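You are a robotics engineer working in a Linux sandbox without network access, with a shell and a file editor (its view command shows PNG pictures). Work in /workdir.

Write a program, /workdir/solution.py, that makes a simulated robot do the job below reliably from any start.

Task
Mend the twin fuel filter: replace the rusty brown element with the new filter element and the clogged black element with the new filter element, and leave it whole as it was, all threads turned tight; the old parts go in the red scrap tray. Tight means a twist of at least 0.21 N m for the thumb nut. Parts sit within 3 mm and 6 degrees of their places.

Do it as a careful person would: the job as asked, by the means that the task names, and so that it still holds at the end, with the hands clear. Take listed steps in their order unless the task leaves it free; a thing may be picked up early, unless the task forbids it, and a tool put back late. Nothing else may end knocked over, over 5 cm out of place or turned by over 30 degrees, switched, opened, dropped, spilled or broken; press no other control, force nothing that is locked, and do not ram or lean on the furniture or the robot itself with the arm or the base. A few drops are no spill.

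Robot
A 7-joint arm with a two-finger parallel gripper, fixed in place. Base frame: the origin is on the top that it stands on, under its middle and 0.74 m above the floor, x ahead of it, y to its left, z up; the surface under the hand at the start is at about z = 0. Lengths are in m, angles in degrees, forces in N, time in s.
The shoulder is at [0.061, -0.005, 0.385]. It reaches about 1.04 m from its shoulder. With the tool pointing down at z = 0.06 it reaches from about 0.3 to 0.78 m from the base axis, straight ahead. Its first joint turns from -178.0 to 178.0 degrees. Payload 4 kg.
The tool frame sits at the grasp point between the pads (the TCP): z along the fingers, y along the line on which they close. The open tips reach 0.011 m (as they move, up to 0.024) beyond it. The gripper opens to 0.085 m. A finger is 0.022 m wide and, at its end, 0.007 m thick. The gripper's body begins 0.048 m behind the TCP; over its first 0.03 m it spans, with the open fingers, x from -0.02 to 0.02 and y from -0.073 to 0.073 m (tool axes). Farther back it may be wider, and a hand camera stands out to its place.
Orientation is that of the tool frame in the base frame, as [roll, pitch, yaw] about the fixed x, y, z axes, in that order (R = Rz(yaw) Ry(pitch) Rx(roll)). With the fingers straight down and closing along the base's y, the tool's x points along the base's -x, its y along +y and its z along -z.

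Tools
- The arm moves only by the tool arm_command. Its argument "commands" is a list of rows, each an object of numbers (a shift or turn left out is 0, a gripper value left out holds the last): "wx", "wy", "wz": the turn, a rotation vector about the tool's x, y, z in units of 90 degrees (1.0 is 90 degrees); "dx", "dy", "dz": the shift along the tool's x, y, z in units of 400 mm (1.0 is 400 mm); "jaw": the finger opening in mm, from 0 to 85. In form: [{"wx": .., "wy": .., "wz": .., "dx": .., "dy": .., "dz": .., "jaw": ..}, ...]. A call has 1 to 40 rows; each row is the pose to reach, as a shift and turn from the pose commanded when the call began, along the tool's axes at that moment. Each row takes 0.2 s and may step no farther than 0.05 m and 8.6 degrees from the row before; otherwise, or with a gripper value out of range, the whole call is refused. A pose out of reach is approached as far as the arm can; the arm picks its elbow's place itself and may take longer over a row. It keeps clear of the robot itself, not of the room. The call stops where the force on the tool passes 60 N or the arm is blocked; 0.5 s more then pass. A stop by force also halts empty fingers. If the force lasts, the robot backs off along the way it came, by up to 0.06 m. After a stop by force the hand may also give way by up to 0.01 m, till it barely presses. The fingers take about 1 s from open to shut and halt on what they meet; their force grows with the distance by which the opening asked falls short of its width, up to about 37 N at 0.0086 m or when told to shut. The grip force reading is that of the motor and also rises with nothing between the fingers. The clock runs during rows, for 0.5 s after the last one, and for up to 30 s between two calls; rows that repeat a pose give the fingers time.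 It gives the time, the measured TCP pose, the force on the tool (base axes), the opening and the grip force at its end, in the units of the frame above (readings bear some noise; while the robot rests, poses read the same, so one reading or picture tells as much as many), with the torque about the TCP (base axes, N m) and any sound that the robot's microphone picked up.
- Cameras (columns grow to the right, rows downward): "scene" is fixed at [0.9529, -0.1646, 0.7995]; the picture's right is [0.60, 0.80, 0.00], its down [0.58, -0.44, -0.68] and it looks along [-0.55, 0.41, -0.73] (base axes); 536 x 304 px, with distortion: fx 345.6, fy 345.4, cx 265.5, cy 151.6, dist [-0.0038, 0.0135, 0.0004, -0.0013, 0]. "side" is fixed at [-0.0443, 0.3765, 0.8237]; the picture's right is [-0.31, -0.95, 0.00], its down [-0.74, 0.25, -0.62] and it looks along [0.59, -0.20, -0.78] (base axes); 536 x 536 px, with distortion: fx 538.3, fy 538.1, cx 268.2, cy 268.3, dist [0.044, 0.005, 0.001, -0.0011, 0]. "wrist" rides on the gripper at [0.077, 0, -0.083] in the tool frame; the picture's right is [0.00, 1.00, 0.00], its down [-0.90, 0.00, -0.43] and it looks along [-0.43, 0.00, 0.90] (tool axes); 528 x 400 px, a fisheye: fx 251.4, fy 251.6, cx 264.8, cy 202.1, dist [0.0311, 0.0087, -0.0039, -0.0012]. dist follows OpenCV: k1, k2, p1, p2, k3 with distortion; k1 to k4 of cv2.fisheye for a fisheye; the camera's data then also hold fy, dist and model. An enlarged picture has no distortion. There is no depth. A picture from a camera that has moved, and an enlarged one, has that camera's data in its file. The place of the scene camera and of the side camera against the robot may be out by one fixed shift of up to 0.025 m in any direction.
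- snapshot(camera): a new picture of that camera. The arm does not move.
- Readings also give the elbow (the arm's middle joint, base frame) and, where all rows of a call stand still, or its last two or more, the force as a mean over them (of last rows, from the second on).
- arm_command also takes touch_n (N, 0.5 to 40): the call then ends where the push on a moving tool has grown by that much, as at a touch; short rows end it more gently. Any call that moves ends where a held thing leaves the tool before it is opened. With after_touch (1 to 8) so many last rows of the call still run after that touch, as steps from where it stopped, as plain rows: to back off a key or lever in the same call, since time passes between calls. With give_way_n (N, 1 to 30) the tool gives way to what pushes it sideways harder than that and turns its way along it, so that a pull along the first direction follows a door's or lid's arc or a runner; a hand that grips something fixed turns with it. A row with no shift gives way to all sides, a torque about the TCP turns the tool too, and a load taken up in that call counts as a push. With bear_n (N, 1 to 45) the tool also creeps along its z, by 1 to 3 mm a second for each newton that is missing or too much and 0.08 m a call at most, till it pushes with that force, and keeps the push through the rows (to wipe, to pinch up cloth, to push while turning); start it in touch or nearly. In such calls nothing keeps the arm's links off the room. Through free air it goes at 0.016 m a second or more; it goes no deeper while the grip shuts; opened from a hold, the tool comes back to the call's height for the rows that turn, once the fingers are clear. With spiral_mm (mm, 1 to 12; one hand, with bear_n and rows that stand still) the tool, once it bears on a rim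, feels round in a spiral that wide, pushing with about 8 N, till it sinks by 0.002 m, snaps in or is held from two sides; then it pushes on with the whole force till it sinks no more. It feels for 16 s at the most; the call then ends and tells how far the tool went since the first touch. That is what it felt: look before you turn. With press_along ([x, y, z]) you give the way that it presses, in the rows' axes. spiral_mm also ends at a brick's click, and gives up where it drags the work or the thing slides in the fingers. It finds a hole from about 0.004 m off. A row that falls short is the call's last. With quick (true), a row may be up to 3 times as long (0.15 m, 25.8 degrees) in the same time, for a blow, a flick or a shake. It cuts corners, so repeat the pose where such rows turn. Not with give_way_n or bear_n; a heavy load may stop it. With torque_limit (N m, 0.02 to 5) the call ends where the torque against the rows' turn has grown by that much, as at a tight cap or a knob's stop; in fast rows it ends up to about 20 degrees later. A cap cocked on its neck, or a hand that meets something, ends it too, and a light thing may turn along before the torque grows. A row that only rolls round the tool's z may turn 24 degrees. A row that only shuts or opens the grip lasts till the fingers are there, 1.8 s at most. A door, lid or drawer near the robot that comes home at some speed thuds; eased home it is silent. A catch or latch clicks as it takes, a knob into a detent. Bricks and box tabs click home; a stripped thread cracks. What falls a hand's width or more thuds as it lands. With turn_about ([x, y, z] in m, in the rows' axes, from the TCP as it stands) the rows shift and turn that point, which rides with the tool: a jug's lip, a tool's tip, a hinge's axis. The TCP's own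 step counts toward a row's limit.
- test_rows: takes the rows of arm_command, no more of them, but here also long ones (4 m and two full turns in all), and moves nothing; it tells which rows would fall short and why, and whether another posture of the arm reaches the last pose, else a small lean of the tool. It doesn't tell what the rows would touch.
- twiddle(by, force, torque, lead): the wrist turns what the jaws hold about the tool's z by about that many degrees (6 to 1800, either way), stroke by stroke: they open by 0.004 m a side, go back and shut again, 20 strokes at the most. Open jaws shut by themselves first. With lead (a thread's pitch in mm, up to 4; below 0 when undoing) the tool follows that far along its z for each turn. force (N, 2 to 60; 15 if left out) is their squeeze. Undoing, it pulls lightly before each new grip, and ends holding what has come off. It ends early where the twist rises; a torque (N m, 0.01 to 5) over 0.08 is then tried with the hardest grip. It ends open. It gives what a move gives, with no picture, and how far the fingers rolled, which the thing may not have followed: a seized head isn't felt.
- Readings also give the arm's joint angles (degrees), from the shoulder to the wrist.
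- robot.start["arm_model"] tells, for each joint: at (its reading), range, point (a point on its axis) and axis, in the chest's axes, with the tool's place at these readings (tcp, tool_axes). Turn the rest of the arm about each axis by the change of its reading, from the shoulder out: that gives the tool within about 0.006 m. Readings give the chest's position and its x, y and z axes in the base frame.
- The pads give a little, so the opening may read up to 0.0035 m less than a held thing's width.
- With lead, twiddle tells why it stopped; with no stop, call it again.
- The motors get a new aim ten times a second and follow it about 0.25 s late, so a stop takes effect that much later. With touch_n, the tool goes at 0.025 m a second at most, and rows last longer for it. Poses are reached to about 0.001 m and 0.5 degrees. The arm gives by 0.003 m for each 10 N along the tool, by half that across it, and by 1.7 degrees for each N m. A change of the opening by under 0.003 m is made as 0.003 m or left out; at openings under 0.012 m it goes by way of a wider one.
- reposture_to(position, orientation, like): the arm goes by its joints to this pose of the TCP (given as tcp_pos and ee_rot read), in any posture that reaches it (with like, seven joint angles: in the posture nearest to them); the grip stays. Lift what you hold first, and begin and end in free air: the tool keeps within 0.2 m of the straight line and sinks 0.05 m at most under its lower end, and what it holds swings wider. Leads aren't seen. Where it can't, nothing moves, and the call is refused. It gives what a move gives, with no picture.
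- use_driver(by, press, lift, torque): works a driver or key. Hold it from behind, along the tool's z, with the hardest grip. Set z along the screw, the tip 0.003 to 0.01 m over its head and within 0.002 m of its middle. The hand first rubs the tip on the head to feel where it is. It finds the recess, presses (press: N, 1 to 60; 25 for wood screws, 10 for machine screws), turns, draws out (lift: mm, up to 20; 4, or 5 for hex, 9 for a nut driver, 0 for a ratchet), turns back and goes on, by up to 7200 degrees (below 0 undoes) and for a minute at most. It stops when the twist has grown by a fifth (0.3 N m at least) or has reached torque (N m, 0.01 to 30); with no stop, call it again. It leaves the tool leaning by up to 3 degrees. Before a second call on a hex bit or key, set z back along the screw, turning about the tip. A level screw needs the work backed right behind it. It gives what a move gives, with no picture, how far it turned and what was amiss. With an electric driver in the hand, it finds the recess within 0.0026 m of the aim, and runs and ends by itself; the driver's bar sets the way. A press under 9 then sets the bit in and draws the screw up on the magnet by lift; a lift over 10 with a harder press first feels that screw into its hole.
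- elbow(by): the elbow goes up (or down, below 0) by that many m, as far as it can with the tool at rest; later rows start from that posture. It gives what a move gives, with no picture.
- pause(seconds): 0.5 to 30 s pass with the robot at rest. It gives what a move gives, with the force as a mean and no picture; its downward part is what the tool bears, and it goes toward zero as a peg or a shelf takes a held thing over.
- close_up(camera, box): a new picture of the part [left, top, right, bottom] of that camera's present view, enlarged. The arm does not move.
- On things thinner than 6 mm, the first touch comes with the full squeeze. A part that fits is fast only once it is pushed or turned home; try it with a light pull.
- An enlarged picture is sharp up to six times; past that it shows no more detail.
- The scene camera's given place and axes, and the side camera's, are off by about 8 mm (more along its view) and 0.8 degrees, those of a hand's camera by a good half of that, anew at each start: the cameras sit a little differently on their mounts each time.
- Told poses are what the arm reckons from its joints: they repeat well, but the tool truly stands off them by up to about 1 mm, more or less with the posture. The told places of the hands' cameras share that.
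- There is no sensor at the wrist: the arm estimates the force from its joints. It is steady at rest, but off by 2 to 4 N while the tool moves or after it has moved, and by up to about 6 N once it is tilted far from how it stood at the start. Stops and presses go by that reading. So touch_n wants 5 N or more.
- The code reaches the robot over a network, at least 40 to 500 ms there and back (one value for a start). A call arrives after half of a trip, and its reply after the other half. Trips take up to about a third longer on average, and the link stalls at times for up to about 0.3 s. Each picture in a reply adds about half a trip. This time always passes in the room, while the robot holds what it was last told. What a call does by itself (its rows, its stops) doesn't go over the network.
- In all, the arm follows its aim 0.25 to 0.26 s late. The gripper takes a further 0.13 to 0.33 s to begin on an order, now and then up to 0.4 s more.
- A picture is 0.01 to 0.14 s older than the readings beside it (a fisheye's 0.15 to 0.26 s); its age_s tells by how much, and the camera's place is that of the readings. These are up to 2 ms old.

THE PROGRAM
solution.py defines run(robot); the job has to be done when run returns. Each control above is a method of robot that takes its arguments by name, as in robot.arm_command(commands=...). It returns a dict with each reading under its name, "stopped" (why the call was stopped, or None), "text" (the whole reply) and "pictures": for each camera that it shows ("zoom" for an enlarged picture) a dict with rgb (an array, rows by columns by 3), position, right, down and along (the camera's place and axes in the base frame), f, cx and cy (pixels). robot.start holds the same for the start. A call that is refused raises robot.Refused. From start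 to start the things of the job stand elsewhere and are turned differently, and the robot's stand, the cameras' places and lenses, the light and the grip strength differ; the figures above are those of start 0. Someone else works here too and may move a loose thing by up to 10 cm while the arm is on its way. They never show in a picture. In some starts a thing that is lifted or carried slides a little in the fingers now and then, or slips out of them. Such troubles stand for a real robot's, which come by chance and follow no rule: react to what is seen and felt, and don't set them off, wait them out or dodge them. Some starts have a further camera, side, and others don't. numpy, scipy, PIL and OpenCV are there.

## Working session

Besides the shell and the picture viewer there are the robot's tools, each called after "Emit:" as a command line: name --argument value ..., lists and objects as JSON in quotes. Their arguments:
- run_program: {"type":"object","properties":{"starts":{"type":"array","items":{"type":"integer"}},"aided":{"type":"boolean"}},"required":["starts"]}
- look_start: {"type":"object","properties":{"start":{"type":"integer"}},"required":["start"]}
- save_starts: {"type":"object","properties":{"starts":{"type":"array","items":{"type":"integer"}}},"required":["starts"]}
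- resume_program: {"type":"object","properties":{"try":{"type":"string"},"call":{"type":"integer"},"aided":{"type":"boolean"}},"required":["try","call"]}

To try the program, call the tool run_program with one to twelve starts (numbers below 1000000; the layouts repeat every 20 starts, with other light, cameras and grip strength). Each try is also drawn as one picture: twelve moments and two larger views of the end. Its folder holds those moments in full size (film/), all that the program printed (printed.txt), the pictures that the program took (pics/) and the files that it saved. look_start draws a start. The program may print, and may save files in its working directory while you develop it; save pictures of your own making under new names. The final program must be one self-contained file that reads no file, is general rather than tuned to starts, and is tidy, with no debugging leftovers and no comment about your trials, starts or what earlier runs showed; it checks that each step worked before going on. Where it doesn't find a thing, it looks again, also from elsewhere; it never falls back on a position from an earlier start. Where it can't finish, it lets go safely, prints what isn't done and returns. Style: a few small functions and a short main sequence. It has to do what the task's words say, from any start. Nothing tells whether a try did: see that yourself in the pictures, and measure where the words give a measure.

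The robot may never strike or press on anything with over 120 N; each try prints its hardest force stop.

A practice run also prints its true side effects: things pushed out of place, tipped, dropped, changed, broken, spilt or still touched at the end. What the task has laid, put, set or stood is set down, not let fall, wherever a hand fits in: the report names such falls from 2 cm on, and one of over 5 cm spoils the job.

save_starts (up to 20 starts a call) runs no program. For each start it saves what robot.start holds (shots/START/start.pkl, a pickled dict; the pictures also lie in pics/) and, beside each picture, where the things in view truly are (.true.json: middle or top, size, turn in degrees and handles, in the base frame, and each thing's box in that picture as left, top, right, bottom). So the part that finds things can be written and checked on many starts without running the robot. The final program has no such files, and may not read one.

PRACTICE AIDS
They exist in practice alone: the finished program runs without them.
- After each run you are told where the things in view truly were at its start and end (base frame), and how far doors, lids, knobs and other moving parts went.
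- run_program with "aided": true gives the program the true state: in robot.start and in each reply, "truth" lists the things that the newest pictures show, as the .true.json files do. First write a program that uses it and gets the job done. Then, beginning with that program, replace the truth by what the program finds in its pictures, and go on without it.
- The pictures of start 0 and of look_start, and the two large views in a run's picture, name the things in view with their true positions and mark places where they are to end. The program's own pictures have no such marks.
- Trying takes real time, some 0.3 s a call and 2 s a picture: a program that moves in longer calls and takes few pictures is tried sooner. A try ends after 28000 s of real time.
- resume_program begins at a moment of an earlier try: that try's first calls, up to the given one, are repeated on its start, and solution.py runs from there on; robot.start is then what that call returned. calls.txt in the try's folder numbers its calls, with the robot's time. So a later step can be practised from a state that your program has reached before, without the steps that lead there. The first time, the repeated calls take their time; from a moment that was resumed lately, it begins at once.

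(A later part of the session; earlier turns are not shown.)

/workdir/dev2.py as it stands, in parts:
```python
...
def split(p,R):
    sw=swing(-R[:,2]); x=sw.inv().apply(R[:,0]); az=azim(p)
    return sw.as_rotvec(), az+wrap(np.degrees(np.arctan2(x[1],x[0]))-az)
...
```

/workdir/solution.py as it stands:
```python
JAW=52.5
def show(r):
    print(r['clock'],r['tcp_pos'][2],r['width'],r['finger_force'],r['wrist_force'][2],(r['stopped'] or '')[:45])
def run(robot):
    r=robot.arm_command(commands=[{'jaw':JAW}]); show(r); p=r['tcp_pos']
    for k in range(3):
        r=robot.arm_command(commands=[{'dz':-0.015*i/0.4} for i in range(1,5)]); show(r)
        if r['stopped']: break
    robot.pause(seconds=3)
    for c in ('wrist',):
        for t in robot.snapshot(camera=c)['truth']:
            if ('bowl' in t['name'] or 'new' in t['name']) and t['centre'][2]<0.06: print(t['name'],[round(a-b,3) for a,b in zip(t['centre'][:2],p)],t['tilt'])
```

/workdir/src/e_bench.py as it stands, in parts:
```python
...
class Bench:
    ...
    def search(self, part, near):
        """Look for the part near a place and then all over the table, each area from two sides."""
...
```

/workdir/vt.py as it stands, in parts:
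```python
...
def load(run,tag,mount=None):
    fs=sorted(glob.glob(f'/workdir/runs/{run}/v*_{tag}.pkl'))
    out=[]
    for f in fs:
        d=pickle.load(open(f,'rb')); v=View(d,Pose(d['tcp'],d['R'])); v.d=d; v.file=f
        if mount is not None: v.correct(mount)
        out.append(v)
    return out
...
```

```bash
cd /workdir && cat src/d_arm.py src/e_bench.py
```

```text
# ---------------------------------------------------------------- the arm and its camera

SHOULDER = np.array([0.06, 0.0, 0.385])
TRAVEL_HEIGHT = 0.275
ROLL_RANGE = 145
HAND_LENGTH, WRIST_NEAREST, WRIST_FARTHEST = 0.31, 0.235, 0.732


def azimuth(p):
    return bearing(p - SHOULDER)


def hand_down(p, roll=0):
    """The tool pointing down at p; with no roll its camera is on the side away from the robot."""
    return Pose(p, turn("xyz", [180, 0, azimuth(p) + roll]))


def arm_coordinates(pose):
    """Reach, azimuth, height, roll and lean (two values) of a tool pose."""
    lean = swing(UP, -pose.axis)
    roll = wrap(bearing(lean.T @ pose.R[:, 0]) - azimuth(pose.p))
    return np.r_[norm((pose.p - SHOULDER)[:2]), azimuth(pose.p), pose.p[2], roll, np.degrees(rotation_vector(lean)[:2])]


def pose_at(reach, direction, height, roll, *lean):
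    p = at_height(SHOULDER, height) + reach * turn("z", direction)[:, 0]
    return hand_down(p, roll).moved(0, rotation(np.radians([*lean, 0])))


def roll_of(pose):
    return arm_coordinates(pose)[3]


def wrist_of(pose):
    return pose.p - HAND_LENGTH * pose.axis - SHOULDER


def reachable(pose):
    wrist = wrist_of(pose)
    return norm(wrist[:2]) > WRIST_NEAREST and norm(wrist) < WRIST_FARTHEST and abs(roll_of(pose)) < ROLL_RANGE


def raised(pose, height):
    """The pose at another height, drawn into the ring that the arm reaches there."""
    pose = replace(pose, p=at_height(pose.p, height))
    wrist = wrist_of(pose)
    reach = np.clip(norm(wrist[:2]), WRIST_NEAREST + 0.025, np.sqrt((WRIST_FARTHEST - 0.012) ** 2 - wrist[2] ** 2))
    return pose.moved(at_height(wrist, 0) * (reach / norm(wrist[:2]) - 1))


def path_through(poses, stride=0.047):
    """Steps from the first pose through the others, on arcs round the robot and without winding up the wrist."""
    marks, path = [arm_coordinates(pose) for pose in poses], []
    for start, end in zip(marks, marks[1:]):
        reach, direction, height, roll, *lean = end - start
        length = norm(np.array([reach, np.radians(direction) * max(start[0], end[0]), height]))
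        count = int(max(length / stride, norm(np.array([direction + roll, *lean])) / 7.2)) + 1
        path += [pose_at(*mark) for mark in np.linspace(start, end, count + 1)[1:]]
    return path


class Arm:
    """Moves the tool between poses of the base frame and takes pictures with the wrist camera."""

    def __init__(self, robot):
        self.robot = robot
        self.read(robot.start)
        self.lens = View(robot.start["pictures"]["wrist"], self.pose)
        self.mount = np.zeros(6)

    def read(self, reply):
        self.pose = Pose(np.array(reply["tcp_pos"]), turn("xyz", reply["ee_rot"]))
        self.width, self.twist = reply["width"], reply["torque"][2]
        joints = reply["joint angles"]
        self.wound_up = joints[5] < -25 or (np.abs(joints[2::2]) > [105, 105, 170]).any()

    def send(self, steps, jaw=None, **limits):
        """Run steps (shift and rotation vector in the tool's axes). Tells whether one of the limits ended them."""
        keys, units = ("dx", "dy", "dz", "wx", "wy", "wz"), np.repeat([0.4, np.pi / 2], 3)
        fingers = {} if jaw is None else {"jaw": float(jaw / MM)}
        reply = self.robot.arm_command(commands=[dict(zip(keys, (step / units).tolist()), **fingers) for step in steps],
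                                       **limits)
        self.read(reply)
        stopped = reply["stopped"] or ""
        if "left the tool" in stopped:
            raise Slip("a part slipped from the fingers")
        if stopped and not limits:
            raise Trouble(f"the arm was stopped: {stopped}")
        return bool(stopped)

    def go(self, *poses, jaw=None, stride=0.047, **limits):
        path = path_through([self.pose, *poses], stride)
        for first in range(0, len(path), 40):
            stopped = self.send([np.r_[self.pose.local(pose.p), rotation_vector(self.pose.R.T @ pose.R)]
                                 for pose in path[first:first + 40]], jaw, **limits)
        return stopped

    def travel(self, pose, jaw=None):
        """Go to the pose, over the top of everything unless it is close by."""
        for _ in range(2):
            if self.wound_up:
                self.go(raised(self.pose, 0.33))
                self.unwind(raised(hand_down(self.pose.p), 0.33).p)
            over = [] if is_near(pose, self.pose, 9) else [raised(end, max(end.p[2], TRAVEL_HEIGHT)) for end in (self.pose, pose)]
            self.go(*over, pose, jaw=jaw)
            if not self.wound_up:
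                break

    def settle(self, pose):
        """Go to the pose and take out what the arm misses it by."""
        for _ in range(3):
            self.go(pose)
            if apart(pose, self.pose) < 0.4 * MM:
                break

    def touch(self, pose, force=6):
        """Go slowly toward the pose; tells whether something was met on the way."""
        return self.go(pose, touch_n=force)

    def grip(self, opening):
        self.send([np.zeros(6)], opening)

    def roll(self, angle, lead=0.0, **limits):
        """Turn clockwise about the tool's axis, advancing by `lead` for each turn."""
        end = np.array([0, 0, lead * angle / 360, 0, 0, np.radians(angle)])
        return self.send(np.linspace(0 * end, end, int(abs(angle) / 23.5) + 2)[1:], **limits)

    def unwind(self, p):
        """Go to p by the joints, with the elbow up and the wrist in the middle of its range."""
        direction = float(azimuth(p))
        self.read(self.robot.reposture_to(position=p.tolist(), orientation=[180, 0, direction],
                                          like=[direction, 20, 0, 85, 0, 75, 0]))

    def view(self, reply, camera):
        view = View(reply["pictures"][camera], self.pose)
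        view.correct(self.mount)
        view.hide(hand_bodies(self.pose, self.width)[2:])
        return view

    def look_around(self):
        return self.view(self.robot.snapshot(camera="wrist"), "wrist")

    def look_at(self, point, radius):
        """An enlarged picture of what lies within `radius` of the point."""
        seen = self.lens.camera.local(self.lens.tool.point(self.pose.local(point) - self.mount[:3]))
        size = np.array(self.lens.clear.shape[::-1])
        half = min(self.lens.f * np.arctan(radius / norm(seen)), size.min() / 2)
        middle = np.clip(self.lens.pixels(seen), half, size - half)
        box = np.r_[middle - half, middle + half].astype(int).tolist()
        return self.view(self.robot.close_up(camera="wrist", box=box), "zoom")

    def overlook(self, point, radius, roll):
        """Go high above the point and look down at it aslant."""
        pose = hand_down(point, roll)
        self.travel(raised(pose.moved(0.04 * pose.R[:, 0]), 0.3))
        return self.look_at(point, radius)


# ---------------------------------------------------------------- what is where

SEEN, CERTAIN = 0.36, 0.46
ON_LEVEL = leeway([9, 9, 0.01], [0.001, 0.001, 3])
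LOOSE = leeway([9, 9, 4], [8, 8, 8])


@dataclass(eq=False)
class Part:
    """A part, its place (x along the filter, z of its middle) when fitted, and where it was seen last."""
    name: str
    shape: object
    x: float
    z: float
    body: Body = None

    @property
    def opening(self):
        return self.shape.width + 0.018


def resting(shape, p, level, yaw=0):
    """The ways in which a part may lie at p on a surface of height `level`."""
    if shape is BAR:
        turns = [(0, a) for a in range(-90, 90, 5)]
    else:
        turns = [(0, 0), (180, 0), *((90, a) for a in range(0, 360, 15)), *((20, a) for a in range(0, 360, 45))]
    bodies = [Body(p, turn("yz", [tilt, yaw + a]), shape) for tilt, a in turns]
    return [body.moved((level - body.foot) * UP) for body in bodies]


def laid(body, p):
    """The body on a level surface at p: upright, on its side or upside down, whichever is nearest."""
    axis = at_height(body.axis, 0) if 45 < body.tilt < 135 else np.sign(body.axis[2]) * UP
    body = body.moved(p - body.p, swing(body.axis, axis))
    return body.moved((p[2] - body.foot) * UP)


def spun(body, step=15):
    return [body.moved(0, turn("z", a)) for a in range(0, 360, step)]


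def is_red(view, body):
    red, green, blue = sample(view.rgb, view.project(body.point(circle(0.04, 0 * UP, 24)[0]))).T
    return np.mean(red > 1.4 * np.maximum(green, blue) + 5) > 0.4


def grips(body, leans=(0, -20, 20, 40)):
    """Tool poses in which the fingers close across the body's width."""
    shape, up = body.shape, body.axis * np.sign(body.axis[2])
    if shape is BAR:
        headings = body.yaw + np.array([0, 180])
    elif 45 < body.tilt < 135:
        headings, up = bearing(body.axis) + np.array([0, 180]), UP
    else:
        headings = azimuth(body.p) + np.arange(-135, 136, 15)
    # A standing element is taken by its upper rim, since the stud would meet the palm otherwise.
    bite = 0.017 if shape in (OLD_ELEMENT, NEW_ELEMENT) and body.tilt < 45 else -0.21 * shape.width
    foot = ((body.corners - body.p) @ up).min()
    for heading, lean in itertools.product(headings, leans):
        axes = swing(UP, up) @ turn("xyz", [180, 0, heading]) @ turn("y", lean)
        tips = body.p + up * max(bite, foot + 0.001 + 0.011 * abs(np.sin(np.radians(lean))))
        yield Pose(tips - tip_reach(shape.width) * axes[:, 2], axes)


def backed_off(pose):
    return pose.moved(-0.06 * pose.axis)


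def gaps(tool, opening, bodies):
    """How much room each of the bodies leaves the hand."""
    boxes = hand_bodies(tool, opening)
    corners = np.concatenate([box.corners for box in boxes])
    return np.array([min(body.distance(corners).min(), *(box.distance(body.corners).min() for box in boxes))
                     for body in bodies])


class Bench:
    """Keeps track of the filter, the tray and the parts, and looks for them with the wrist camera."""

    def __init__(self, arm, parts):
        self.arm, self.parts = arm, parts
        self.plate = self.tray = self.board = None
        self.failed_grips = []

    def seat(self, part):
        return placed(self.plate, part.shape, part.x, 0, part.z)

    def on_stud(self, part):
        return part.body is not None and apart(part.body, self.seat(part)) < 0.008 and part.body.tilt < 20

    def mounted(self, but=None):
        return [part for part in self.parts if part is not but and self.on_stud(part)]

    def others(self, part):
        return [other.body for other in self.parts if other is not part and other.body is not None]

    def neighbours(self, part, p, distance):
        """What stands on the table within that distance of p, besides the part itself."""
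        bodies = [*head_bodies(self.plate), *casting_bodies(self.plate), self.tray, self.board, *self.others(part)]
        return [body for body in bodies if body.beside(p) < distance]

    def spots(self, places):
        """Points on the board or on the table beside it, given in the board's frame."""
        points = [self.board.point([x, y, 0]) for x, y in places]
        return [at_height(p, self.board.top if self.board.distance(p) < 0 else 0) for p in points]

    def room(self, part, pose):
        """How much room things leave the open hand at this pose; none if the arm cannot get there."""
        if not (reachable(pose) and reachable(backed_off(pose))):
            return np.array([-1.0])
        behind_board = Body(self.board.point([0, 0.245, 0.13]), self.board.R @ turn("x", -30), Block((900, 10, 320)))
        bodies = [body for body in self.neighbours(part, pose.p, 0.2) if body is not self.tray]
        return gaps(pose, part.opening, [*bodies, *tray_walls(self.tray), behind_board])

    def roomiest(self, part, poses, roll=0):
        """Of some tool poses, one with room for the open hand: upright, near the roll, and unlike any that failed."""
        def strain_of(pose):
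            failures = sum(is_near(pose, failed, 25) for failed in self.failed_grips)
            return 8 * (180 - pose.tilt) + abs(roll_of(pose) - roll) / 9 + 200 * failures

        best, least = None, np.inf
        for strain, pose in sorted(((strain_of(pose), pose) for pose in poses), key=lambda entry: entry[0]):
            if strain < least:
                room = self.room(part, pose) / MM
                cost = strain + np.sum(np.maximum(10 - room, 0) ** 2 + 500 * (room < -1))
                if cost < least and room.min() > -3:
                    best, least = pose, cost
        if best is None:
            raise Astray(f"the hand has no room at the {part.name}")
        return best

    def find_filter(self):
        """Find the board by its layout, looking from one side after another, then measure the filter on it."""
        for direction in (0, 40, -40, 80, -80, 0):
            view = self.arm.look_around()
            layouts = [board_bodies(Pose(self.arm.pose.p, turn("z", yaw))) for yaw in np.arange(0, 360, 1.5)]
            found = ranked(entry for entry in view.scan(layouts, 0.5, 5 * MM) if is_red(view, entry[1][1]))
            if found and found[0][0] > 0.3:
                self.plate = found[0][1][0]
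                self.arm.unwind(at_height(self.plate.p, 0.36))
                if self.calibrate():
                    return
            self.arm.unwind(pose_at(0.5, direction, 0.42, 0, 0, 0).p)
        raise Trouble("the filter is not to be seen")

    def calibrate(self):
        """Measure the whole filter and the camera's mounting together, from three sides."""
        views, stack = [], [part for part in self.parts if part.shape is not NEW_ELEMENT]
        for roll, aside, height in ((70, -0.07, 0.25), (70, 0.07, 0.24), (-25, 0, 0.25), (-115, -0.07, 0.24), (-115, 0.07, 0.25)):
            pose = hand_down(at_height(self.plate.p, height), roll)
            self.arm.go(pose.moved(aside * pose.R[:, 1]), jaw=0.085)
            views.append(self.arm.look_at(at_height(self.plate.p, 0.14), 0.1))
        top = [self.seat(part) for part in stack if part.shape is not OLD_ELEMENT]
        guesses = [[body.moved(rise * MM * UP) for body in top] for rise in range(-24, 25, 3)]
        shifts = np.concatenate([ranked(view.scan(guesses, 0.04, 1.2 * MM))[0][1][0].p - top[0].p for view in views])
        rough = np.linalg.lstsq(np.vstack([np.c_[np.eye(3, 2), -view.tool.R] for view in views]), shifts, rcond=None)[0]
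        self.plate, mount = self.plate.moved(np.r_[rough[:2], 0]), np.r_[rough[2:], 0, 0, 0]
        for view in views:
            view.correct(mount)
        bodies, fine = fit(views, head_bodies(self.plate) + [self.seat(part) for part in stack], ON_LEVEL,
                           casting_bodies(self.plate), WIDE_REACHES, leeway([4] * 3, [0.5] * 3))
        if np.mean([view.match(bodies, casting_bodies(bodies[0])) for view in views]) < 0.33:
            return False
        self.arm.mount = mount + fine
        self.plate, self.tray, self.board, _ = board_bodies(bodies[0])
        for part in stack:
            part.body = self.seat(part)
        return True

    def find_flat(self, body, name):
        """Find the plate or the tray near where it was."""
        guesses = [[body.moved(0, turn("z", a))] for a in range(-44, 45, 2)]
        for roll in (0, -70, 70):
            view = self.arm.overlook(body.p, 0.21, roll)
            found = fit([view], ranked(view.scan(guesses, 0.13, 2.5 * MM))[0][1], ON_LEVEL)[0]
            if view.match(found) > 0.3:
                return found[0]
        raise Trouble(f"the {name} is not to be seen")

    def shift_filter(self, plate, but):
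        for part in self.mounted(but):
            part.body = part.body.carried(self.plate, plate)
        self.plate = plate

    def follow_filter(self, part):
        """Measure the filter again, as it creeps under the work, from where the hand is over the part's stud."""
        view = self.arm.look_at(at_height(self.seat(part).p, 0.13), 0.11)
        bodies = head_bodies(self.plate) + [self.seat(other) for other in self.mounted(part)]
        others = casting_bodies(self.plate) + [part.body]
        starts = [self.plate.R @ shift * MM for shift in ([0, 0, 0], [4, 0, 0], [-4, 0, 0], [0, 4, 0], [0, -4, 0])]
        fits = [fit([view], [body.moved(shift) for body in bodies], ON_LEVEL, others, WIDE_REACHES)[0] for shift in starts]
        match, bodies = ranked((view.match(bodies, others), bodies) for bodies in fits)[0]
        if match > 0.32:
            self.shift_filter(bodies[0], part)
        return match > 0.32

    def is_possible(self, part, body):
        """Whether the part could be there: not in the table, in something else or in the leaflet behind the board."""
        core = np.vstack([body.p, (body.p + body.corners) / 2])
        solids = self.others(part) + casting_bodies(self.plate)[:1]
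        free = all(np.mean(solid.distance(core) < -0.003) < 0.3 for solid in solids)
        return free and core[:, 2].min() > -0.006 and self.board.local(body.p)[1] < 0.21

    def inspect(self, part, guess):
        """Look closely for the part about the guess, from where the hand is. Gives (match, body)."""
        view = self.arm.look_at(guess.p, guess.size + 0.025)
        guesses = [guess.moved(rise * MM * UP) for rise in (0, -8, 8, 17, 26)]
        guesses += resting(part.shape, guess.p, guess.foot, guess.yaw)
        taller = [body for body in self.neighbours(part, guess.p, 0.1) if body.top > guess.p[2] and body is not self.tray]
        match, body = recognise(view, guesses, 0.02, LOOSE, taller)
        return match * self.is_possible(part, body), body

    def likeliest(self, part, found, count):
        """The best of some scored bodies that are possible and not at the same spot."""
        chosen = []
        for score, body in ranked(found):
            if score > 0.3 and self.is_possible(part, body) and all(apart(body, other) > 0.02 for _, other in chosen):
                chosen.append((score, body))
        return chosen[:count]

    def candidates(self, part, centre, roll):
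        """What may be the part in an overview of the area about `centre`, on top of things or on the table."""
        def sightings(tiles, level):
            for tile in tiles:
                guesses = [[body] for body in resting(part.shape, tile, level)]
                score, (body,) = ranked(view.scan(guesses, 0.033, max(part.shape.radius / 25, MM)))[0]
                yield score, body

        view, on_top = self.arm.overlook(at_height(centre, 0.03), 0.2, roll), []
        tiles = [centre + [x, y, 0] for x, y in itertools.product(np.linspace(-0.15, 0.15, 6), repeat=2)]
        for thing in sorted(self.neighbours(part, centre, 0.3), key=lambda body: -body.top):
            if thing.shape not in (BOARD, TRAY, PLATE):
                found = sightings([tile for tile in tiles if thing.beside(tile) < 0.03], thing.top)
                on_top += [(score, body) for score, body in found if thing.beside(body.p) < 0.3 * part.shape.radius]
                view.hide([thing])
        found = self.likeliest(part, sightings(tiles, 0.008), 3) + self.likeliest(part, on_top, 2)
        return [body for _, body in ranked(found)]

    def search(self, part, near):
        """Look for the part near a place and then all over the table, each area from two sides."""
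        self.arm.go(raised(self.arm.pose, 0.3))
        self.arm.grip(0.085)
        areas, found = [self.board.point([x, y, 0]) for x in (-0.36, -0.12, 0.12, 0.36) for y in (0.1, -0.11, -0.3)], []
        for centre in sorted([near] + areas, key=lambda p: norm(p - near)):
            for roll in (-70, 70):
                for guess in self.candidates(part, centre, roll):
                    found = ranked([*found, self.inspect(part, guess)])
                    if found[0][0] > CERTAIN:
                        return found[0][1]
        if not found or found[0][0] < SEEN:
            raise Astray(f"the {part.name} is not to be seen")
        return found[0][1]

    def locate(self, part):
        """Bring the open hand over the part and measure it there, searching for it if it is gone."""
        for _ in range(4):
            guess = part.body = part.body or self.search(part, self.arm.pose.p)
            self.arm.travel(backed_off(self.roomiest(part, grips(guess))), part.opening)
            match, body = self.inspect(part, guess)
            if match > SEEN:
                part.body = body
                return
            if self.on_stud(part) and not self.follow_filter(part):
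                self.shift_filter(self.find_flat(self.plate, "filter"), None)
            else:
                part.body = None
        raise Astray(f"the {part.name} is not to be seen from close by")
```

```bash
cd /workdir && cat src/f_job.py; cat devtail.py x_drop.py build.sh ed.py
```

```text
# ---------------------------------------------------------------- handling the parts

PITCH = 1.25 * MM
THREAD = 7.7 * MM
TIGHT = 0.21
PARKING = {BOWL: [(-0.04, -0.18), (0.05, -0.18)], NUT: [(0.16, -0.085), (0.22, -0.085)], BAR: [(0.17, -0.21)]}
FREE_PLACES = [(x, y) for y in (-0.2, -0.28) for x in (0.05, -0.05, 0.15, -0.13, 0.25, 0.33)]
TRAY_PLACES = [(-0.056, 0.023), (-0.014, -0.023), (-0.056, -0.023), (-0.014, 0.023), (0.02, 0), (0.055, 0)]


class Fitter:
    """Moves parts between the filter, the table and the tray, and checks where they end."""

    def __init__(self, arm, bench):
        self.arm, self.bench = arm, bench
        self.held = self.held_at = None

    def grasp(self, part, pose):
        """Close the fingers on the part, after a last look that it is still there."""
        self.bench.failed_grips.append(pose)
        self.arm.travel(backed_off(pose), part.opening)
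        self.arm.touch(pose, 8)
        match, body = self.bench.inspect(part, part.body)
        if match < SEEN or norm(body.p - part.body.p) > 0.006 or norm(self.arm.pose.p - pose.p) > 0.004:
            raise Slip(f"the {part.name} is not between the fingers")
        self.arm.touch(pose.moved(body.p - part.body.p), 8)
        self.arm.grip(0)
        if not 0.75 * part.shape.width < self.arm.width < part.shape.width + 0.004:
            raise Slip(f"the fingers missed the {part.name}")
        self.bench.failed_grips.clear()
        part.body = body.moved(-self.arm.pose.local(body.p)[1] * self.arm.pose.R[:, 1])
        self.held, self.held_at = part, self.arm.pose

    def in_hand(self):
        """Where the held part is now if it has not moved in the fingers."""
        part = self.held
        if self.arm.width < 0.7 * part.shape.width:
            raise Slip(f"the {part.name} slipped from the fingers")
        part.body, self.held_at = part.body.carried(self.held_at, self.arm.pose), self.arm.pose
        return part.body

    def look_in_hand(self):
        """Measure how the held part has slid or swung in the fingers."""
        body, tool = self.in_hand(), self.arm.pose
        guesses = [body.moved(slide * MM * tool.axis, rotation(np.radians(swung) * tool.R[:, 1]))
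                   for slide in (0, 5, 10) for swung in sorted(range(-30, 31, 6), key=abs)]
        view = self.arm.look_at(body.p, body.size + 0.015)
        match, body = recognise(view, guesses, 0.012, leeway([4, 1, 4], [1, 8, 1], tool.R))
        if match > SEEN:
            self.held.body, self.held_at = body, self.arm.pose

    def tool_for(self, target):
        """The tool pose that brings the held part to the target."""
        return self.arm.pose.carried(self.in_hand(), target)

    def handiest(self, targets):
        """Of some targets for the held part, the one that suits the hand best."""
        poses = [self.tool_for(target) for target in targets]
        return targets[poses.index(self.bench.roomiest(self.held, poses, roll_of(self.arm.pose)))]

    def release(self, part):
        self.held = None
        self.arm.grip(part.opening)
        self.arm.go(backed_off(self.arm.pose))

    def take(self, part, pose=None):
        """Grasp the part, unscrew it if it is on a thread, and lift it straight up."""
        self.grasp(part, pose or self.bench.roomiest(part, grips(part.body)))
        if part.shape is NUT and self.bench.on_stud(part):
            self.unscrew(part)
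        clear = STUD_TOP + 0.01 - self.in_hand().foot if self.bench.on_stud(part) else 0.06
        self.arm.go(self.arm.pose.moved(clear * UP), stride=0.02)
        self.in_hand()

    def carry_over(self, target):
        """Bring the held part over the target, keeping low unless something tall stands near the way."""
        pose = self.tool_for(target).moved(0.06 * UP)
        way = path_through([self.arm.pose, pose])
        if self.arm.wound_up or any(body.top > 0.045 for step in way for body in self.bench.neighbours(self.held, step.p, 0.12)):
            self.arm.travel(pose)
        else:
            self.arm.go(pose)

    def lower(self, target):
        """Lower the held part to the target and let go. If it bears on something else, lift it again."""
        self.look_in_hand()
        above, pose = self.arm.pose, self.tool_for(target)
        self.arm.go(replace(pose, p=at_height(pose.p, above.p[2])))
        for force in (6, 9):
            self.arm.touch(pose.moved(-0.014 * UP), force)
            if self.in_hand().foot < target.foot + 0.006:
                self.release(self.held)
                return True
        self.arm.go(above)
        return False

    def set_down(self, spots, suits=bool):
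        """Set the held part down on the first of the spots that is free, turned in a way that suits."""
        part = self.held
        for spot in 2 * spots:
            if all(other.beside(spot) > part.shape.radius + 0.002 for other in self.bench.others(part)):
                with contextlib.suppress(Astray):
                    target = self.handiest(list(filter(suits, spun(laid(self.in_hand(), spot)))))
                    self.carry_over(target)
                    if self.lower(target):
                        return
        raise Trouble(f"there is no free place for the {part.name}")

    def park(self, part):
        self.set_down(self.bench.spots(PARKING.get(part.shape, []) + FREE_PLACES))

    def is_parked(self, part):
        clear = all(body.distance(part.body.p) > 0.03 for body in (self.bench.plate, self.bench.tray))
        return clear and part.body.tilt < 10 and part.body.foot < 0.02

    def put_in_tray(self, part):
        self.set_down([self.bench.tray.point([x, y, -0.01]) for x, y in TRAY_PLACES])

    def is_in_tray(self, part):
        inside = np.abs(self.bench.tray.local(part.body.p))[:2] < TRAY.half[:2] - part.shape.radius + 0.005
        return inside.all() and part.body.p[2] < 0.051

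    def quarter_turns(self, part, body):
        """The grips with which the hand can tip the body toward upright where it lies, each with the outcome."""
        if self.bench.neighbours(part, body.p, body.size + 0.005):
            return
        for grip in sorted(grips(body, [-30]), key=lambda pose: abs(roll_of(pose))):
            tipped = laid(body.moved(0, rotation(np.pi / 2 * grip.R[:, 1])), at_height(body.p, 0))
            if tipped.tilt < body.tilt - 45 and all(
                    self.bench.room(part, pose).min() > 0.005 for pose in (grip, grip.carried(body, tipped))):
                yield grip, tipped

    def turn_over(self, part):
        """Give a fallen part a quarter turn toward upright, or lay it where the hand has room for that."""
        grip, tipped = next(self.quarter_turns(part, part.body), (None, None))
        elsewhere = [spot for spot in self.bench.spots(FREE_PLACES) if norm(spot - part.body.p) > 0.05]
        self.take(part, grip)
        if grip:
            self.arm.go(self.tool_for(tipped).moved(0.04 * UP))
        if not (grip and self.lower(tipped)):
            self.set_down(elsewhere, lambda body: any(self.quarter_turns(part, body)))

    def put_on_stud(self, part):
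        """Thread the held part on to its stud; if it will not go, park it for a fresh grip."""
        for _ in range(3):
            target = self.handiest(spun(self.bench.seat(part), 180 if part.shape is BAR else 15))
            entry = (STUD_TOP + 0.003 - target.foot) * UP
            beside = self.tool_for(target).moved(entry + 0.02 * UP)
            self.arm.travel(beside.moved(-0.05 * beside.R[:, 0]))
            self.look_in_hand()
            plate = self.bench.plate
            if angle_between(part.body.axis, -self.arm.pose.axis) > 10:
                break
            if not self.bench.follow_filter(part):
                self.bench.shift_filter(self.bench.find_flat(plate, "filter"), part)
                continue
            home = self.tool_for(target.carried(plate, self.bench.plate))
            self.arm.go(home.moved(entry + 0.012 * UP))
            self.arm.settle(home.moved(entry))
            if self.push_home(home.moved((THREAD if part.shape is NUT else 0) * UP)):
                self.in_hand()
                self.release(part)
                self.bench.follow_filter(part)
                return
            self.arm.go(self.arm.pose.moved(entry), stride=0.02)
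        self.park(part)

    def push_home(self, home):
        """Lower the tool until the part bears at `home`, feeling for the hole if it catches on the way."""
        for attempt in range(4):
            bears = self.arm.touch(replace(self.arm.pose, p=at_height(self.arm.pose.p, home.p[2] - 0.007)))
            if self.arm.pose.p[2] < home.p[2] + 0.003:
                return bears
            if attempt in (1, 2):
                self.arm.send(np.zeros((2, 6)), bear_n=6, spiral_mm=3)
        return False

    def is_fitted(self, part):
        seat = self.bench.seat(part)
        rise = THREAD if part.shape is NUT else 0
        return apart(part.body, seat) < 0.004 and -0.006 < part.body.p[2] - seat.p[2] < rise + 0.003 and part.body.tilt < 6

    def bring(self, part, put, arrived):
        """Take and put the part until it is seen to have arrived. What falls is found and put properly again."""
        fallen = False
        for _ in range(16):
            self.bench.locate(part)
            if arrived(part) and not fallen:
                return
            try:
                if part.body.tilt > 45 and part.shape not in (BAR, OLD_ELEMENT):
                    self.turn_over(part)
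                else:
                    self.take(part)
                    put(part)
                fallen = False
            except Slip:
                if self.held:
                    seat, fallen = self.bench.seat(part), True
                    part.body = seat if apart(seat, self.arm.pose) < 0.02 else None
                self.release(part)
        raise Trouble(f"the {part.name} does not stay in its place")

    # ------------------------------------------------------------ threads

    def regrip(self, roll):
        """Open a little, turn the hand to this roll and close again."""
        self.arm.grip(NUT.width + 0.01)
        self.arm.roll(roll_of(self.arm.pose) - roll)
        self.arm.grip(0)

    def unscrew(self, nut):
        """Turn the held nut off, stroke by stroke, until it follows a light pull."""
        rise = nut.body.p[2] - nut.z
        self.held = None
        for _ in range(14):
            stroke = ROLL_RANGE - roll_of(self.arm.pose)
            self.arm.roll(-stroke, PITCH)
            rise += PITCH * stroke / 360
            if rise > THREAD - 0.5 * MM:
                start = self.arm.pose
                if not self.arm.touch(start.moved(0.006 * UP)):
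                    self.held = nut
                    return
                self.arm.go(start)
            self.regrip(-ROLL_RANGE)
        raise Trouble(f"the {nut.name} does not come off")

    def feel_round(self, angle, steps):
        """Turn in small steps and give the torque reading after each."""
        for _ in range(steps):
            self.arm.roll(angle / steps)
            yield self.arm.twist

    def turn_tight(self):
        """Turn the nut on in small steps. As readings scatter, two must show double the twist asked, or a
        whole stroke that twist on average."""
        firm = 0
        for _ in range(9):
            self.arm.grip(NUT.width + 0.01)
            self.arm.roll(roll_of(self.arm.pose) - ROLL_RANGE)
            idle, twists = np.mean(list(self.feel_round(20, 8))), []
            self.arm.grip(0)
            for reading in self.feel_round(2 * ROLL_RANGE - 20, 27):
                twists.append(reading - idle)
                firm += twists[-1] > 2 * TIGHT
                if firm == 2:
                    return True
            if np.mean(twists) > TIGHT:
                return True
        return False

    def tighten(self, nut):
        """Run the nut down its thread and tighten it, until it both feels tight and is seen to be home."""
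        for _ in range(3):
            self.fit(nut)
            tight = False
            with contextlib.suppress(Slip):
                self.grasp(nut, hand_down(next(grips(replace(nut.body, R=np.eye(3)))).p, roll_of(self.arm.pose)))
                self.held = None
                for _ in range(7 if nut.body.p[2] - nut.z > THREAD - 0.002 else 0):
                    self.regrip(ROLL_RANGE)
                    if self.arm.roll(2 * ROLL_RANGE, PITCH, torque_limit=0.5):
                        break
                tight = self.turn_tight()
            self.release(nut)
            nut.body = self.bench.seat(nut)
            self.bench.follow_filter(nut)
            self.bench.locate(nut)
            if tight and self.is_fitted(nut) and nut.body.p[2] < nut.z + 0.0025:
                return
        print(f"Not done: the {nut.name} does not come tight")

    # ------------------------------------------------------------ the steps of the job

    def find_spare(self, part):
        part.body = self.bench.search(part, self.bench.board.point([-0.17, 0.06, 0]))

    def take_off(self, part):
        """Park the part; one that has fallen out of reach waits until the filter is bare."""
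        try:
            self.bring(part, self.park, self.is_parked)
        except Astray:
            if self.bench.on_stud(part):
                raise

    def scrap(self, part):
        self.bench.tray = self.bench.find_flat(self.bench.tray, "scrap tray")
        self.bring(part, self.put_in_tray, self.is_in_tray)

    def gather(self, part):
        if part.body is None or not self.is_parked(part):
            self.bring(part, self.park, self.is_parked)

    def fit(self, part):
        self.bring(part, self.put_on_stud, self.is_fitted)

    def withdraw(self):
        """Set down whatever is held and take the hand clear of everything."""
        if self.held:
            with contextlib.suppress(Slip):
                self.park(self.held)
        self.arm.grip(min(self.arm.width + 0.018, 0.085))
        self.arm.go(raised(self.arm.pose, 0.36))


def run(robot):
    sides = list(zip(("first", "second"), STUDS_AT))
    nuts = [Part(f"{side} thumb nut", NUT, x, 0.1675) for side, x in sides]
    bar = Part("clamp bar", BAR, 0, 0.155)
    bowls = [Part(f"{side} bowl", BOWL, x, 0.134) for side, x in sides]
    old = [Part(f"{side} old element", OLD_ELEMENT, x, 0.094) for side, x in sides]
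    new = [Part(f"{side} new element", NEW_ELEMENT, x, 0.094) for side, x in sides]
    kept = [*nuts, bar, *bowls]

    arm = Arm(robot)
    bench = Bench(arm, kept + old + new)
    fitter = Fitter(arm, bench)
    plan = [("find", fitter.find_spare, new), ("take off", fitter.take_off, kept), ("scrap", fitter.scrap, old),
            ("lay ready", fitter.gather, kept), ("fit", fitter.fit, [*new, *bowls, bar]),
            ("tighten", fitter.tighten, nuts), ("check on", fitter.scrap, old)]
    steps = [(f"{verb} the {part.name}", action, part) for verb, action, parts in plan for part in parts]
    try:
        bench.find_filter()
        while steps:
            _, action, part = steps[0]
            action(part)
            steps.pop(0)
    except (Trouble, robot.Refused) as trouble:
        print(f"Stopped, as {trouble}. Not done: " + "; ".join(name for name, _, _ in steps))
    with contextlib.suppress(Trouble, robot.Refused):
        fitter.withdraw()


# ======================================================== DEV ONLY
import pickle as _pk, sys as _sys, os as _os, time as _time, traceback as _tb, glob as _glob
np.set_printoptions(precision=1, suppress=True, linewidth=250)
_LOG = None; _T = {'truth': [], 'n': 0}
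def _log(*a): print(*a, file=_LOG)
def _fb(b):
    return 'None' if b is None else f'{b.p*1000} tilt {b.tilt:.1f} yaw {b.yaw:.1f}'
class _Proxy:
    def __init__(s, robot, replay=None, upto=0):
        s.r = robot; s.Refused = robot.Refused; s.replay, s.upto = replay, upto
        s.start = _pk.load(open(f'{replay}/c0000.pkl', 'rb')) if replay else robot.start
        _pk.dump(dict(s.start), open('c0000.pkl', 'wb'))
    def __getattr__(s, name):
        def call(**kw):
            _T['n'] += 1; n = _T['n']
            if n <= s.upto:
                r = _pk.load(open(f'{s.replay}/c{n:04d}.pkl', 'rb')); assert r['_name'] == name, (n, r['_name'], name)
            else:
                try: r = dict(getattr(s.r, name)(**kw))
                except s.Refused as e: _log('REFUSED', name, kw, e); raise
            r['_name'] = name; _pk.dump(r, open(f'c{n:04d}.pkl', 'wb'))
            if r.get('truth'): _T['truth'] = r['truth']
            f = _sys._getframe(1); st = []
            while f and f.f_code.co_name not in ('run', 'bring'):
                if f.f_code.co_name[0] not in '<_': st.append(f.f_code.co_name)
                f = f.f_back
            rows = kw.pop('commands', None); extra = [l for l in r['text'].split('\n') if l.startswith(('stopped', 'heard', 'out of')) or 'reach' in l or 'spiral' in l or 'heard' in l]
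            rd = f"{r['clock']:.1f}s p{np.array(r['tcp_pos'])*1000} r{r['ee_rot']} F{np.array(r['wrist_force'])} T{r['torque'][2]} w{r['width']*1000:.1f} q{r['joint angles'][2]:.0f},{r['joint angles'][6]:.0f}" if 'tcp_pos' in r else ''
            _log(f"#{n} {'<'.join(st[:3][name=='arm_command':])} {len(rows) if rows else ''} {kw if rows and kw else ''} {rd}", *[e[:150] for e in extra])
            return r
        return call
def _truth(b):
    nm = {NUT: 'nut', BAR: 'bar', BOWL: 'bowl', NEW_ELEMENT: 'new', OLD_ELEMENT: 'element', PLATE: 'head', TRAY: 'tray'}[b.shape]
    ts = [t for t in _T['truth'] if nm in t['name']]
    if not ts: return ''
    t = min(ts, key=lambda t: norm(t['centre'] - b.p)); return f"ERR {(b.p-t['centre'])*1000} T tilt {t['tilt']} yaw {t['yaw']}"
_rec = recognise
def recognise(view, guesses, *a, **k):
    t0 = _time.time(); m, b = _rec(view, guesses, *a, **k)
    nm = [k for k in ('NUT', 'BAR', 'BOWL', 'NEW_ELEMENT', 'OLD_ELEMENT', 'PLATE', 'TRAY') if globals()[k] is b.shape][0]
    _log(f'    REC {_sys._getframe(1).f_code.co_name}<{_sys._getframe(2).f_code.co_name} {nm} {m:.2f} {_fb(b)} d{(b.p-guesses[0].p)*1000} {_truth(b)} {_time.time()-t0:.1f}s')
    nof = lambda x: ([k for k, v in globals().items() if v is x.shape][0], x.p, x.R)
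    args = dict(guesses=[nof(g) for g in guesses], span=a[0], prior=a[1], others=[nof(o) for o in (a[2] if len(a) > 2 else ())], who=_sys._getframe(1).f_code.co_name + '<' + _sys._getframe(2).f_code.co_name)
    _pk.dump((nm, m, b.p, b.R, view.camera.p, view.camera.R, args), open(f"r{_T['n']:04d}.pkl", 'wb'))
    return m, b
_ranked = ranked
def ranked(x):
    r = _ranked(x); who = _sys._getframe(1).f_code.co_name
    if who in ('follow_filter', 'find_filter') and r: _log(f'    {who} {r[0][0]:.2f} {_fb(r[0][1][0])} {_truth(r[0][1][0])}')
    if who == 'candidates' and x is _sys._getframe(1).f_locals['found']: _log('    cands', *[f'{s:.2f} {_fb(b)};' for s, b in r[:4]])
    return r
def _wrap(cls, name, after=None):
    f = getattr(cls, name)
    def _g(self, *a, **k):
        if not after: _log(f'== {name}', *[x.name for x in a if isinstance(x, Part)])
        r = f(self, *a, **k)
        if after: _log(f'    {name} ->', _fb(r) + _truth(r) if isinstance(r, Body) else r, after(self))
        return r
    setattr(cls, name, _g)
for _n in ('find_spare', 'take_off', 'scrap', 'fit', 'tighten', 'turn_over'): _wrap(Fitter, _n)
_wrap(Bench, 'search')
_wrap(Bench, 'calibrate', lambda s: f'{s.arm.mount[:3]*1000} {np.degrees(s.arm.mount[3:])} {_fb(s.plate)} {_truth(s.plate)}')
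_wrap(Bench, 'find_flat', lambda s: '')
def _init(self, *a): Exception.__init__(self, *a); _log('!!', type(self).__name__, *a)
Trouble.__init__ = _init
_run = run
REPLAY = None
def run(robot):
    global _LOG
    _LOG = open('log.txt', 'w', buffering=1)
    try: _run(_Proxy(robot, *(REPLAY or ())))
    except Exception as e:
        _tb.print_exc(file=_LOG); print('CRASH', repr(e)[:300])
    _log('END')
# dev only: let parts fall at random moments of a carry to practise the recovery
_send = Arm.send
_D = {'rng': None, 'left': 3}
def send(self, steps, jaw=None, **limits):
    if _D['rng'] is None: _D['rng'] = np.random.default_rng(int(self.lens.f * 1e4) + SEED)
    f = _sys._getframe(1); names = []
    while f: names.append(f.f_code.co_name); f = f.f_back
    if ('travel' in names or 'carry_over' in names) and ('set_down' in names or 'put_on_stud' in names) and 'turn_over' not in names and 'withdraw' not in names and _D['left'] and _D['rng'].random() < PDROP:
        _D['left'] -= 1
        k = int(_D['rng'].integers(0, len(steps)))
        keys, units = ("dx", "dy", "dz", "wx", "wy", "wz"), np.repeat([0.4, np.pi / 2], 3)
        rows = [dict(zip(keys, (s / units).tolist()), **({'jaw': self.width * 1000 + 6} if i >= k else {})) for i, s in enumerate(steps[:k + 4])]
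        self.read(self.robot.arm_command(commands=rows))
        self.robot.pause(seconds=1)
        raise Slip('DEV DROP')
    return _send(self, steps, jaw, **limits)
Arm.send = send
send.__code__ = send.__code__.replace(co_name='send')
SEED, PDROP = 2, 0.2
#!/bin/bash
# build.sh [final] [extra files]
cd /workdir
if [ "$1" = final ]; then cat src/*.py > solution.py; else cat src/*.py devtail.py "$@" > solution.py; fi
python -c "import solution" && wc -l solution.py
def sub(p,a,b,new):
    p=P.get(p,p); s=open(p).read(); i=s.index(a); j=s.index(b,i) if b else len(s)
    open(p,'w').write(s[:i]+new+s[j:])
def rep(p,a,b):
    p=P.get(p,p); s=open(p).read(); assert a in s,(p,a); open(p,'w').write(s.replace(a,b))
import glob
P={f.split('/')[-1][0]:f for f in glob.glob('/workdir/src/*.py')}
```

View /workdir/start0/pics/000_side.png

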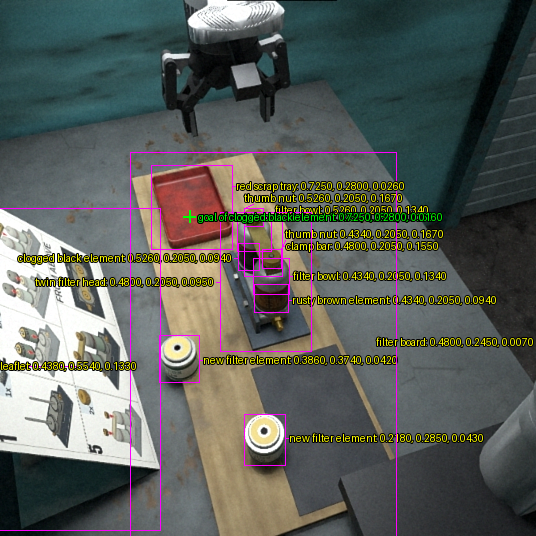

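```bash
cd /workdir && ./build.sh final && cat sm.sh rec.sh && ls runs | tail -40 && python -c "
import pickle
s=pickle.load(open('shots/0/start.pkl','rb'))
print(s.keys()); print(s['arm_model'])
"; df -h /workdir | tail -1
```

```text
1246 solution.py
#!/bin/bash
# summary of a run log: sm.sh run [from] [to] [all]
awk -v a=${2:-0} -v b=${3:-99999} -v all=${4:-0} '/^#/{n=substr($1,2)+0; if(all&&n>=a&&n<=b&&$2!~/^look_at/)print; next} n>=a&&n<=b{print n,$0}' /workdir/runs/${1/_/_start}/log.txt | sed -E 's/ +/ /g; s/\[ /[/g; s/ \]/]/g; s/REC //; s/_ELEMENT//; s/ tilt / t/g; s/ yaw / y/g; s/inspect<//; s/look_in_hand</H:/; s/ [0-9.]+s$//; s/stopped: the force on the tool changed.*/TOUCH/; s/, /,/g' | cut -c1-${5:-200}
#!/bin/bash
# recovery story of a run
/workdir/sm.sh $1 ${2:-0} ${3:-99999} | grep -v "cands\|File\|~\|\^\|follow_f\|find_f" | awk '{ if($2=="=="||$2=="!!"){printf "\n%s",$0} else if($3~/^(NUT|BAR|BOWL|NEW|OLD)$/){ e=$0; sub(/.*ERR \[/,"",e); split(e,a,/[] ]/); d=sqrt(a[1]^2+a[2]^2+a[3]^2); t=$8; sub(/\..*/,"",t); printf " | %s %s %s %s%s",$1,substr($2,1,1),substr($4,2),t,(d>6?"X":"") } }' | sed 's/== search [a-z ]*/S /' | tr '\n' '~' | sed -E 's/~([0-9]+ S )/ \1/g' | tr '~' '\n' | cut -c1-${4:-400}; echo
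008_start16
008_start3
008_start8
009_start12
009_start16
009_start3
009_start8
010_start0
010_start10
010_start12
010_start16
010_start3
010_start8
011_start3
012_start0
012_start10
012_start12
012_start16
012_start4
012_start8
013_start21
013_start22
013_start25
013_start28
014_start18
014_start19
014_start21
014_start22
014_start23
014_start25
014_start28
014_start29
014_start31
014_start33
014_start36
014_start37
015_start37
016_start28
017_start21
018_start23
dict_keys(['stopped', 'text', 'clock', 'tcp_pos', 'ee_rot', 'wrist_force', 'torque', 'width', 'finger_force', 'joint angles', 'elbow', 'chest position', 'chest axes', 'pictures', 'arm_model'])
{'at': [14.52, 27.77, -25.04, 74.31, 11.52, 80.35, 141.0], 'range': [[-175.0, 175.0], [-126.0, 126.0], [-175.0, 175.0], [2.0, 145.0], [-175.0, 175.0], [-117.0, 117.0], [-175.0, 175.0]], 'point': [[0.06, 0.0, -0.1283], [0.0613, -0.0052, 0.0], [0.1578, 0.0132, 0.1862], [0.2489, 0.0428, 0.3736], [0.405, 0.1769, 0.34], [0.4862, 0.2427, 0.3224], [0.4861, 0.2429, 0.1549]], 'axis': [[0.0, 0.0, 1.0], [-0.2508, 0.968, 0.0], [-0.451, -0.1168, -0.8849], [-0.5898, 0.7831, 0.1972], [-0.7669, -0.6196, 0.167], [-0.6284, 0.7779, 0.0003], [-0.0003, -0.0006, 1.0]], 'slides': [False, False, False, False, False, False, False], 'tcp': [0.4861, 0.243, 0.0128], 'tool_axes': [[-1.0, 0.0012, -0.0003], [0.0012, 1.0, 0.0006], [0.0003, 0.0006, -1.0]]}
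/dev/vda        252G  6.9G   75G   9% /
```

```bash
cd /workdir && cat x_short.py x_notight.py; ls runs/015_start37; cat runs/015_start37/printed.txt | head -30; cat runs/018_start23/printed.txt | head -30; cat replay.py; cat ds.py t16.py
```

```text
def _stop(self, part): raise Trouble('dev stop')
Fitter.take_off=_stop
Fitter.tighten = Fitter.fit
calls.txt
film
film.png
pics
printed.txt
solution.py
504.9 0.0268 0.0552 19.5 0.3 
506.6 0.0866 0.0531 0.1 -0.3 stopped in row 4: the held thing left the too
filter bowl [-0.0, 0.013] 0
filter bowl [0.064, -0.065] 0
607.1 0.0673 0.0557 17.4 -1.5 
608.9 0.1272 0.0512 0.0 0.0 stopped in row 4: the held thing left the too
new filter element [-0.103, 0.246] 2
filter bowl [0.091, 0.02] 0
new filter element [0.007, 0.003] 0
filter bowl [0.18, 0.02] 0
# offline replay of a recorded run with the present solution.py: python replay.py run [n]
import sys,os,glob
sys.path.insert(0,'/workdir'); import solution as S
run=f'/workdir/runs/{sys.argv[1]}'; n=int(sys.argv[2]) if len(sys.argv)>2 else len(glob.glob(run+'/c*.pkl'))-1
os.makedirs('/tmp/rp',exist_ok=True); os.chdir('/tmp/rp')
class R:
    class Refused(Exception): pass
S.REPLAY=(run,n); S.run(R())
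from rv import *
def dataset(runs,nm,who=None,good=True,keep=lambda v:True):
    out=[]
    for a in runs:
      for f in sorted(glob.glob(f'/workdir/runs/{a}_start*/r*.pkl')):
        d=pickle.load(open(f,'rb'))
        if d[0]!=nm or len(d)<7 or (who and who not in d[6]['who']): continue
        v=getview(f.split('/')[-2],int(f[-8:-4])); v.tag=f.split('/')[-2].replace('start','')+':'+str(int(f[-8:-4]))
        mk=lambda t:Body(t[1],t[2],globals()[t[0]])
        v.args=d[6]; v.guesses=[mk(t) for t in d[6]['guesses']]; v.others=[mk(t) for t in d[6]['others']]
        key={'NUT':'nut','BAR':'bar','BOWL':'bowl','NEW_ELEMENT':'new','OLD_ELEMENT':'element'}[nm]
        ts=[t for t in v.truth if key in t['name']]
        v.t=min(ts,key=lambda t:norm(t['centre']-v.body.p)) if ts else None
        v.ok=bool(v.t) and norm(v.t['centre']-v.body.p)<0.007
        if (v.ok or not good) and keep(v): out.append(v)
    return out
from ds import *
import multiprocessing as mp
cv2.setNumThreads(1)
def one(i):
    v=D[i]; t=time.time(); m,b=recognise(v,v.guesses,v.args['span'],v.args['prior'],v.others)
    key={'NUT':'nut','BAR':'bar','BOWL':'bowl','NEW_ELEMENT':'element','OLD_ELEMENT':'element'}[nm]
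    ts=[t for t in v.truth if key in t['name']]; tt=min(ts,key=lambda t:norm(t['centre']-b.p)) if ts else None
    B=[t for t in rep(v.tag.split(':')[0].replace('_','_start'),0)['truth'] if t['name']=='clamp bar'][0]
    y=Pose(np.array(B['centre']),turn('z',B['yaw'])).local(b.p)[1]-0.04
    return v.tag,m,b.p,b.R,norm(tt['centre']-b.p)*1000 if tt else 999,b.tilt,tt['tilt'] if tt else 0,y,v.m,v.ok,time.time()-t
out={}
for nm in sys.argv[1].split(','):
    D=dataset(sys.argv[2:],nm,good=False)
    D=[v for i,v in enumerate(D) if not (v.ok and v.body.tilt<10 and i%3)]
    with mp.Pool(2) as p: R=p.map(one,range(len(D)))
    pickle.dump(R,open(f'/tmp/R_{nm}.pkl','wb'))
    print(nm,'time',np.mean([r[-1] for r in R]))
    good=[r for r in R if r[4]<7 and abs(r[5]-r[6])<20]
    for name,L in (('up',[r for r in good if r[6]<45]),('lying',[r for r in good if r[6]>45])):
        if L: print('  ',name,len(L),np.percentile([r[1] for r in L],[0,10,50,90]),[(r[0],round(float(r[1]),2)) for r in sorted(L,key=lambda r:r[1])[:3]])
    L=[r for r in R if r[4]>30 and r[7]<0.2]
    if L: print('   false',len(L),np.percentile([r[1] for r in L],[50,90,100]),[(r[0],round(float(r[1]),2)) for r in sorted(L,key=lambda r:-r[1])[:10]])
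    print('   near-wrong',[(r[0],round(float(r[1]),2),int(r[4]),int(r[5]),r[6]) for r in R if r[4]<=30 and not(r[4]<7 and abs(r[5]-r[6])<20)])
```

```bash
cd /workdir && python - <<'E'
import pickle,glob,re,collections
import numpy as np
W=collections.defaultdict(list)
for d in glob.glob('runs/01[24]_start*'):
    last=None
    for l in open(d+'/log.txt'):
        if 'REC inspect<grasp' in l:
            p=l.split(); last=(p[2], 'lying' if float(re.search(r'tilt ([\d.]+)',l).group(1))>45 else 'up')
        elif l.startswith('#') and 'grip<grasp' in l and last:
            n=int(l.split()[0][1:]); r=pickle.load(open(f'{d}/c{n:04d}.pkl','rb'))
            W[last].append((r['width']*1000,r['finger_force']))
for k,v in sorted(W.items()):
    v=np.array(v); print(k,len(v),np.percentile(v[:,0],[0,5,50,95,100]).round(1),np.percentile(v[:,1],[0,50,100]))
r=pickle.load(open('runs/014_start28/c0100.pkl','rb')); print({k:v for k,v in r.items() if k not in('pictures','truth')})
E
```

```text
('BAR', 'up') 13 [25.8 25.8 26.  26.3 26.5] [36.4 38.7 43.2]
('BOWL', 'lying') 2 [54.8 54.8 54.8 54.8 54.8] [38.   38.05 38.1 ]
('BOWL', 'up') 23 [54.8 55.  55.8 56.  56.2] [35.5 38.4 41.9]
('NEW_ELEMENT', 'up') 11 [55.1 55.1 55.6 56.2 56.2] [36.  38.4 42. ]
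('NUT', 'up') 28 [28.1 28.4 28.8 28.9 28.9] [36.3 39.9 43.9]
('OLD_ELEMENT', 'up') 12 [54.8 54.9 55.6 56.  56. ] [36.1 38.9 41.9]
{'stopped': None, 'text': "clock: 276.1\ntcp_pos: [0.517, -0.1556, 0.1913]\nee_rot: [180.0, -0.3, 126.3]\nwrist_force: [-2.7, 0.7, 1.4]\ntorque: [0.09, -0.44, -0.14]\nwidth: 0.0288\nfinger_force: 33.3\njoint angles: [-54.4, 57.6, -66.5, 94.7, 56.6, 67.7, 99.7]\nelbow: [0.258, -0.292, 0.6152]\njoints allow a turn about the tool's z of: [360.0, -80.0]\nchest position: [0.0001, -0.0, 0.3847]\nchest axes: [[1.0, 0.0, 0.0], [0.0, 1.0, 0.0], [0.0, 0.0, 1.0]]", 'clock': 276.1, 'tcp_pos': [0.517, -0.1556, 0.1913], 'ee_rot': [180.0, -0.3, 126.3], 'wrist_force': [-2.7, 0.7, 1.4], 'torque': [0.09, -0.44, -0.14], 'width': 0.0288, 'finger_force': 33.3, 'joint angles': [-54.4, 57.6, -66.5, 94.7, 56.6, 67.7, 99.7], 'elbow': [0.258, -0.292, 0.6152], "joints allow a turn about the tool's z of": [360.0, -80.0], 'chest position': [0.0001, -0.0, 0.3847], 'chest axes': [[1.0, 0.0, 0.0], [0.0, 1.0, 0.0], [0.0, 0.0, 1.0]], '_name': 'arm_command'}
```

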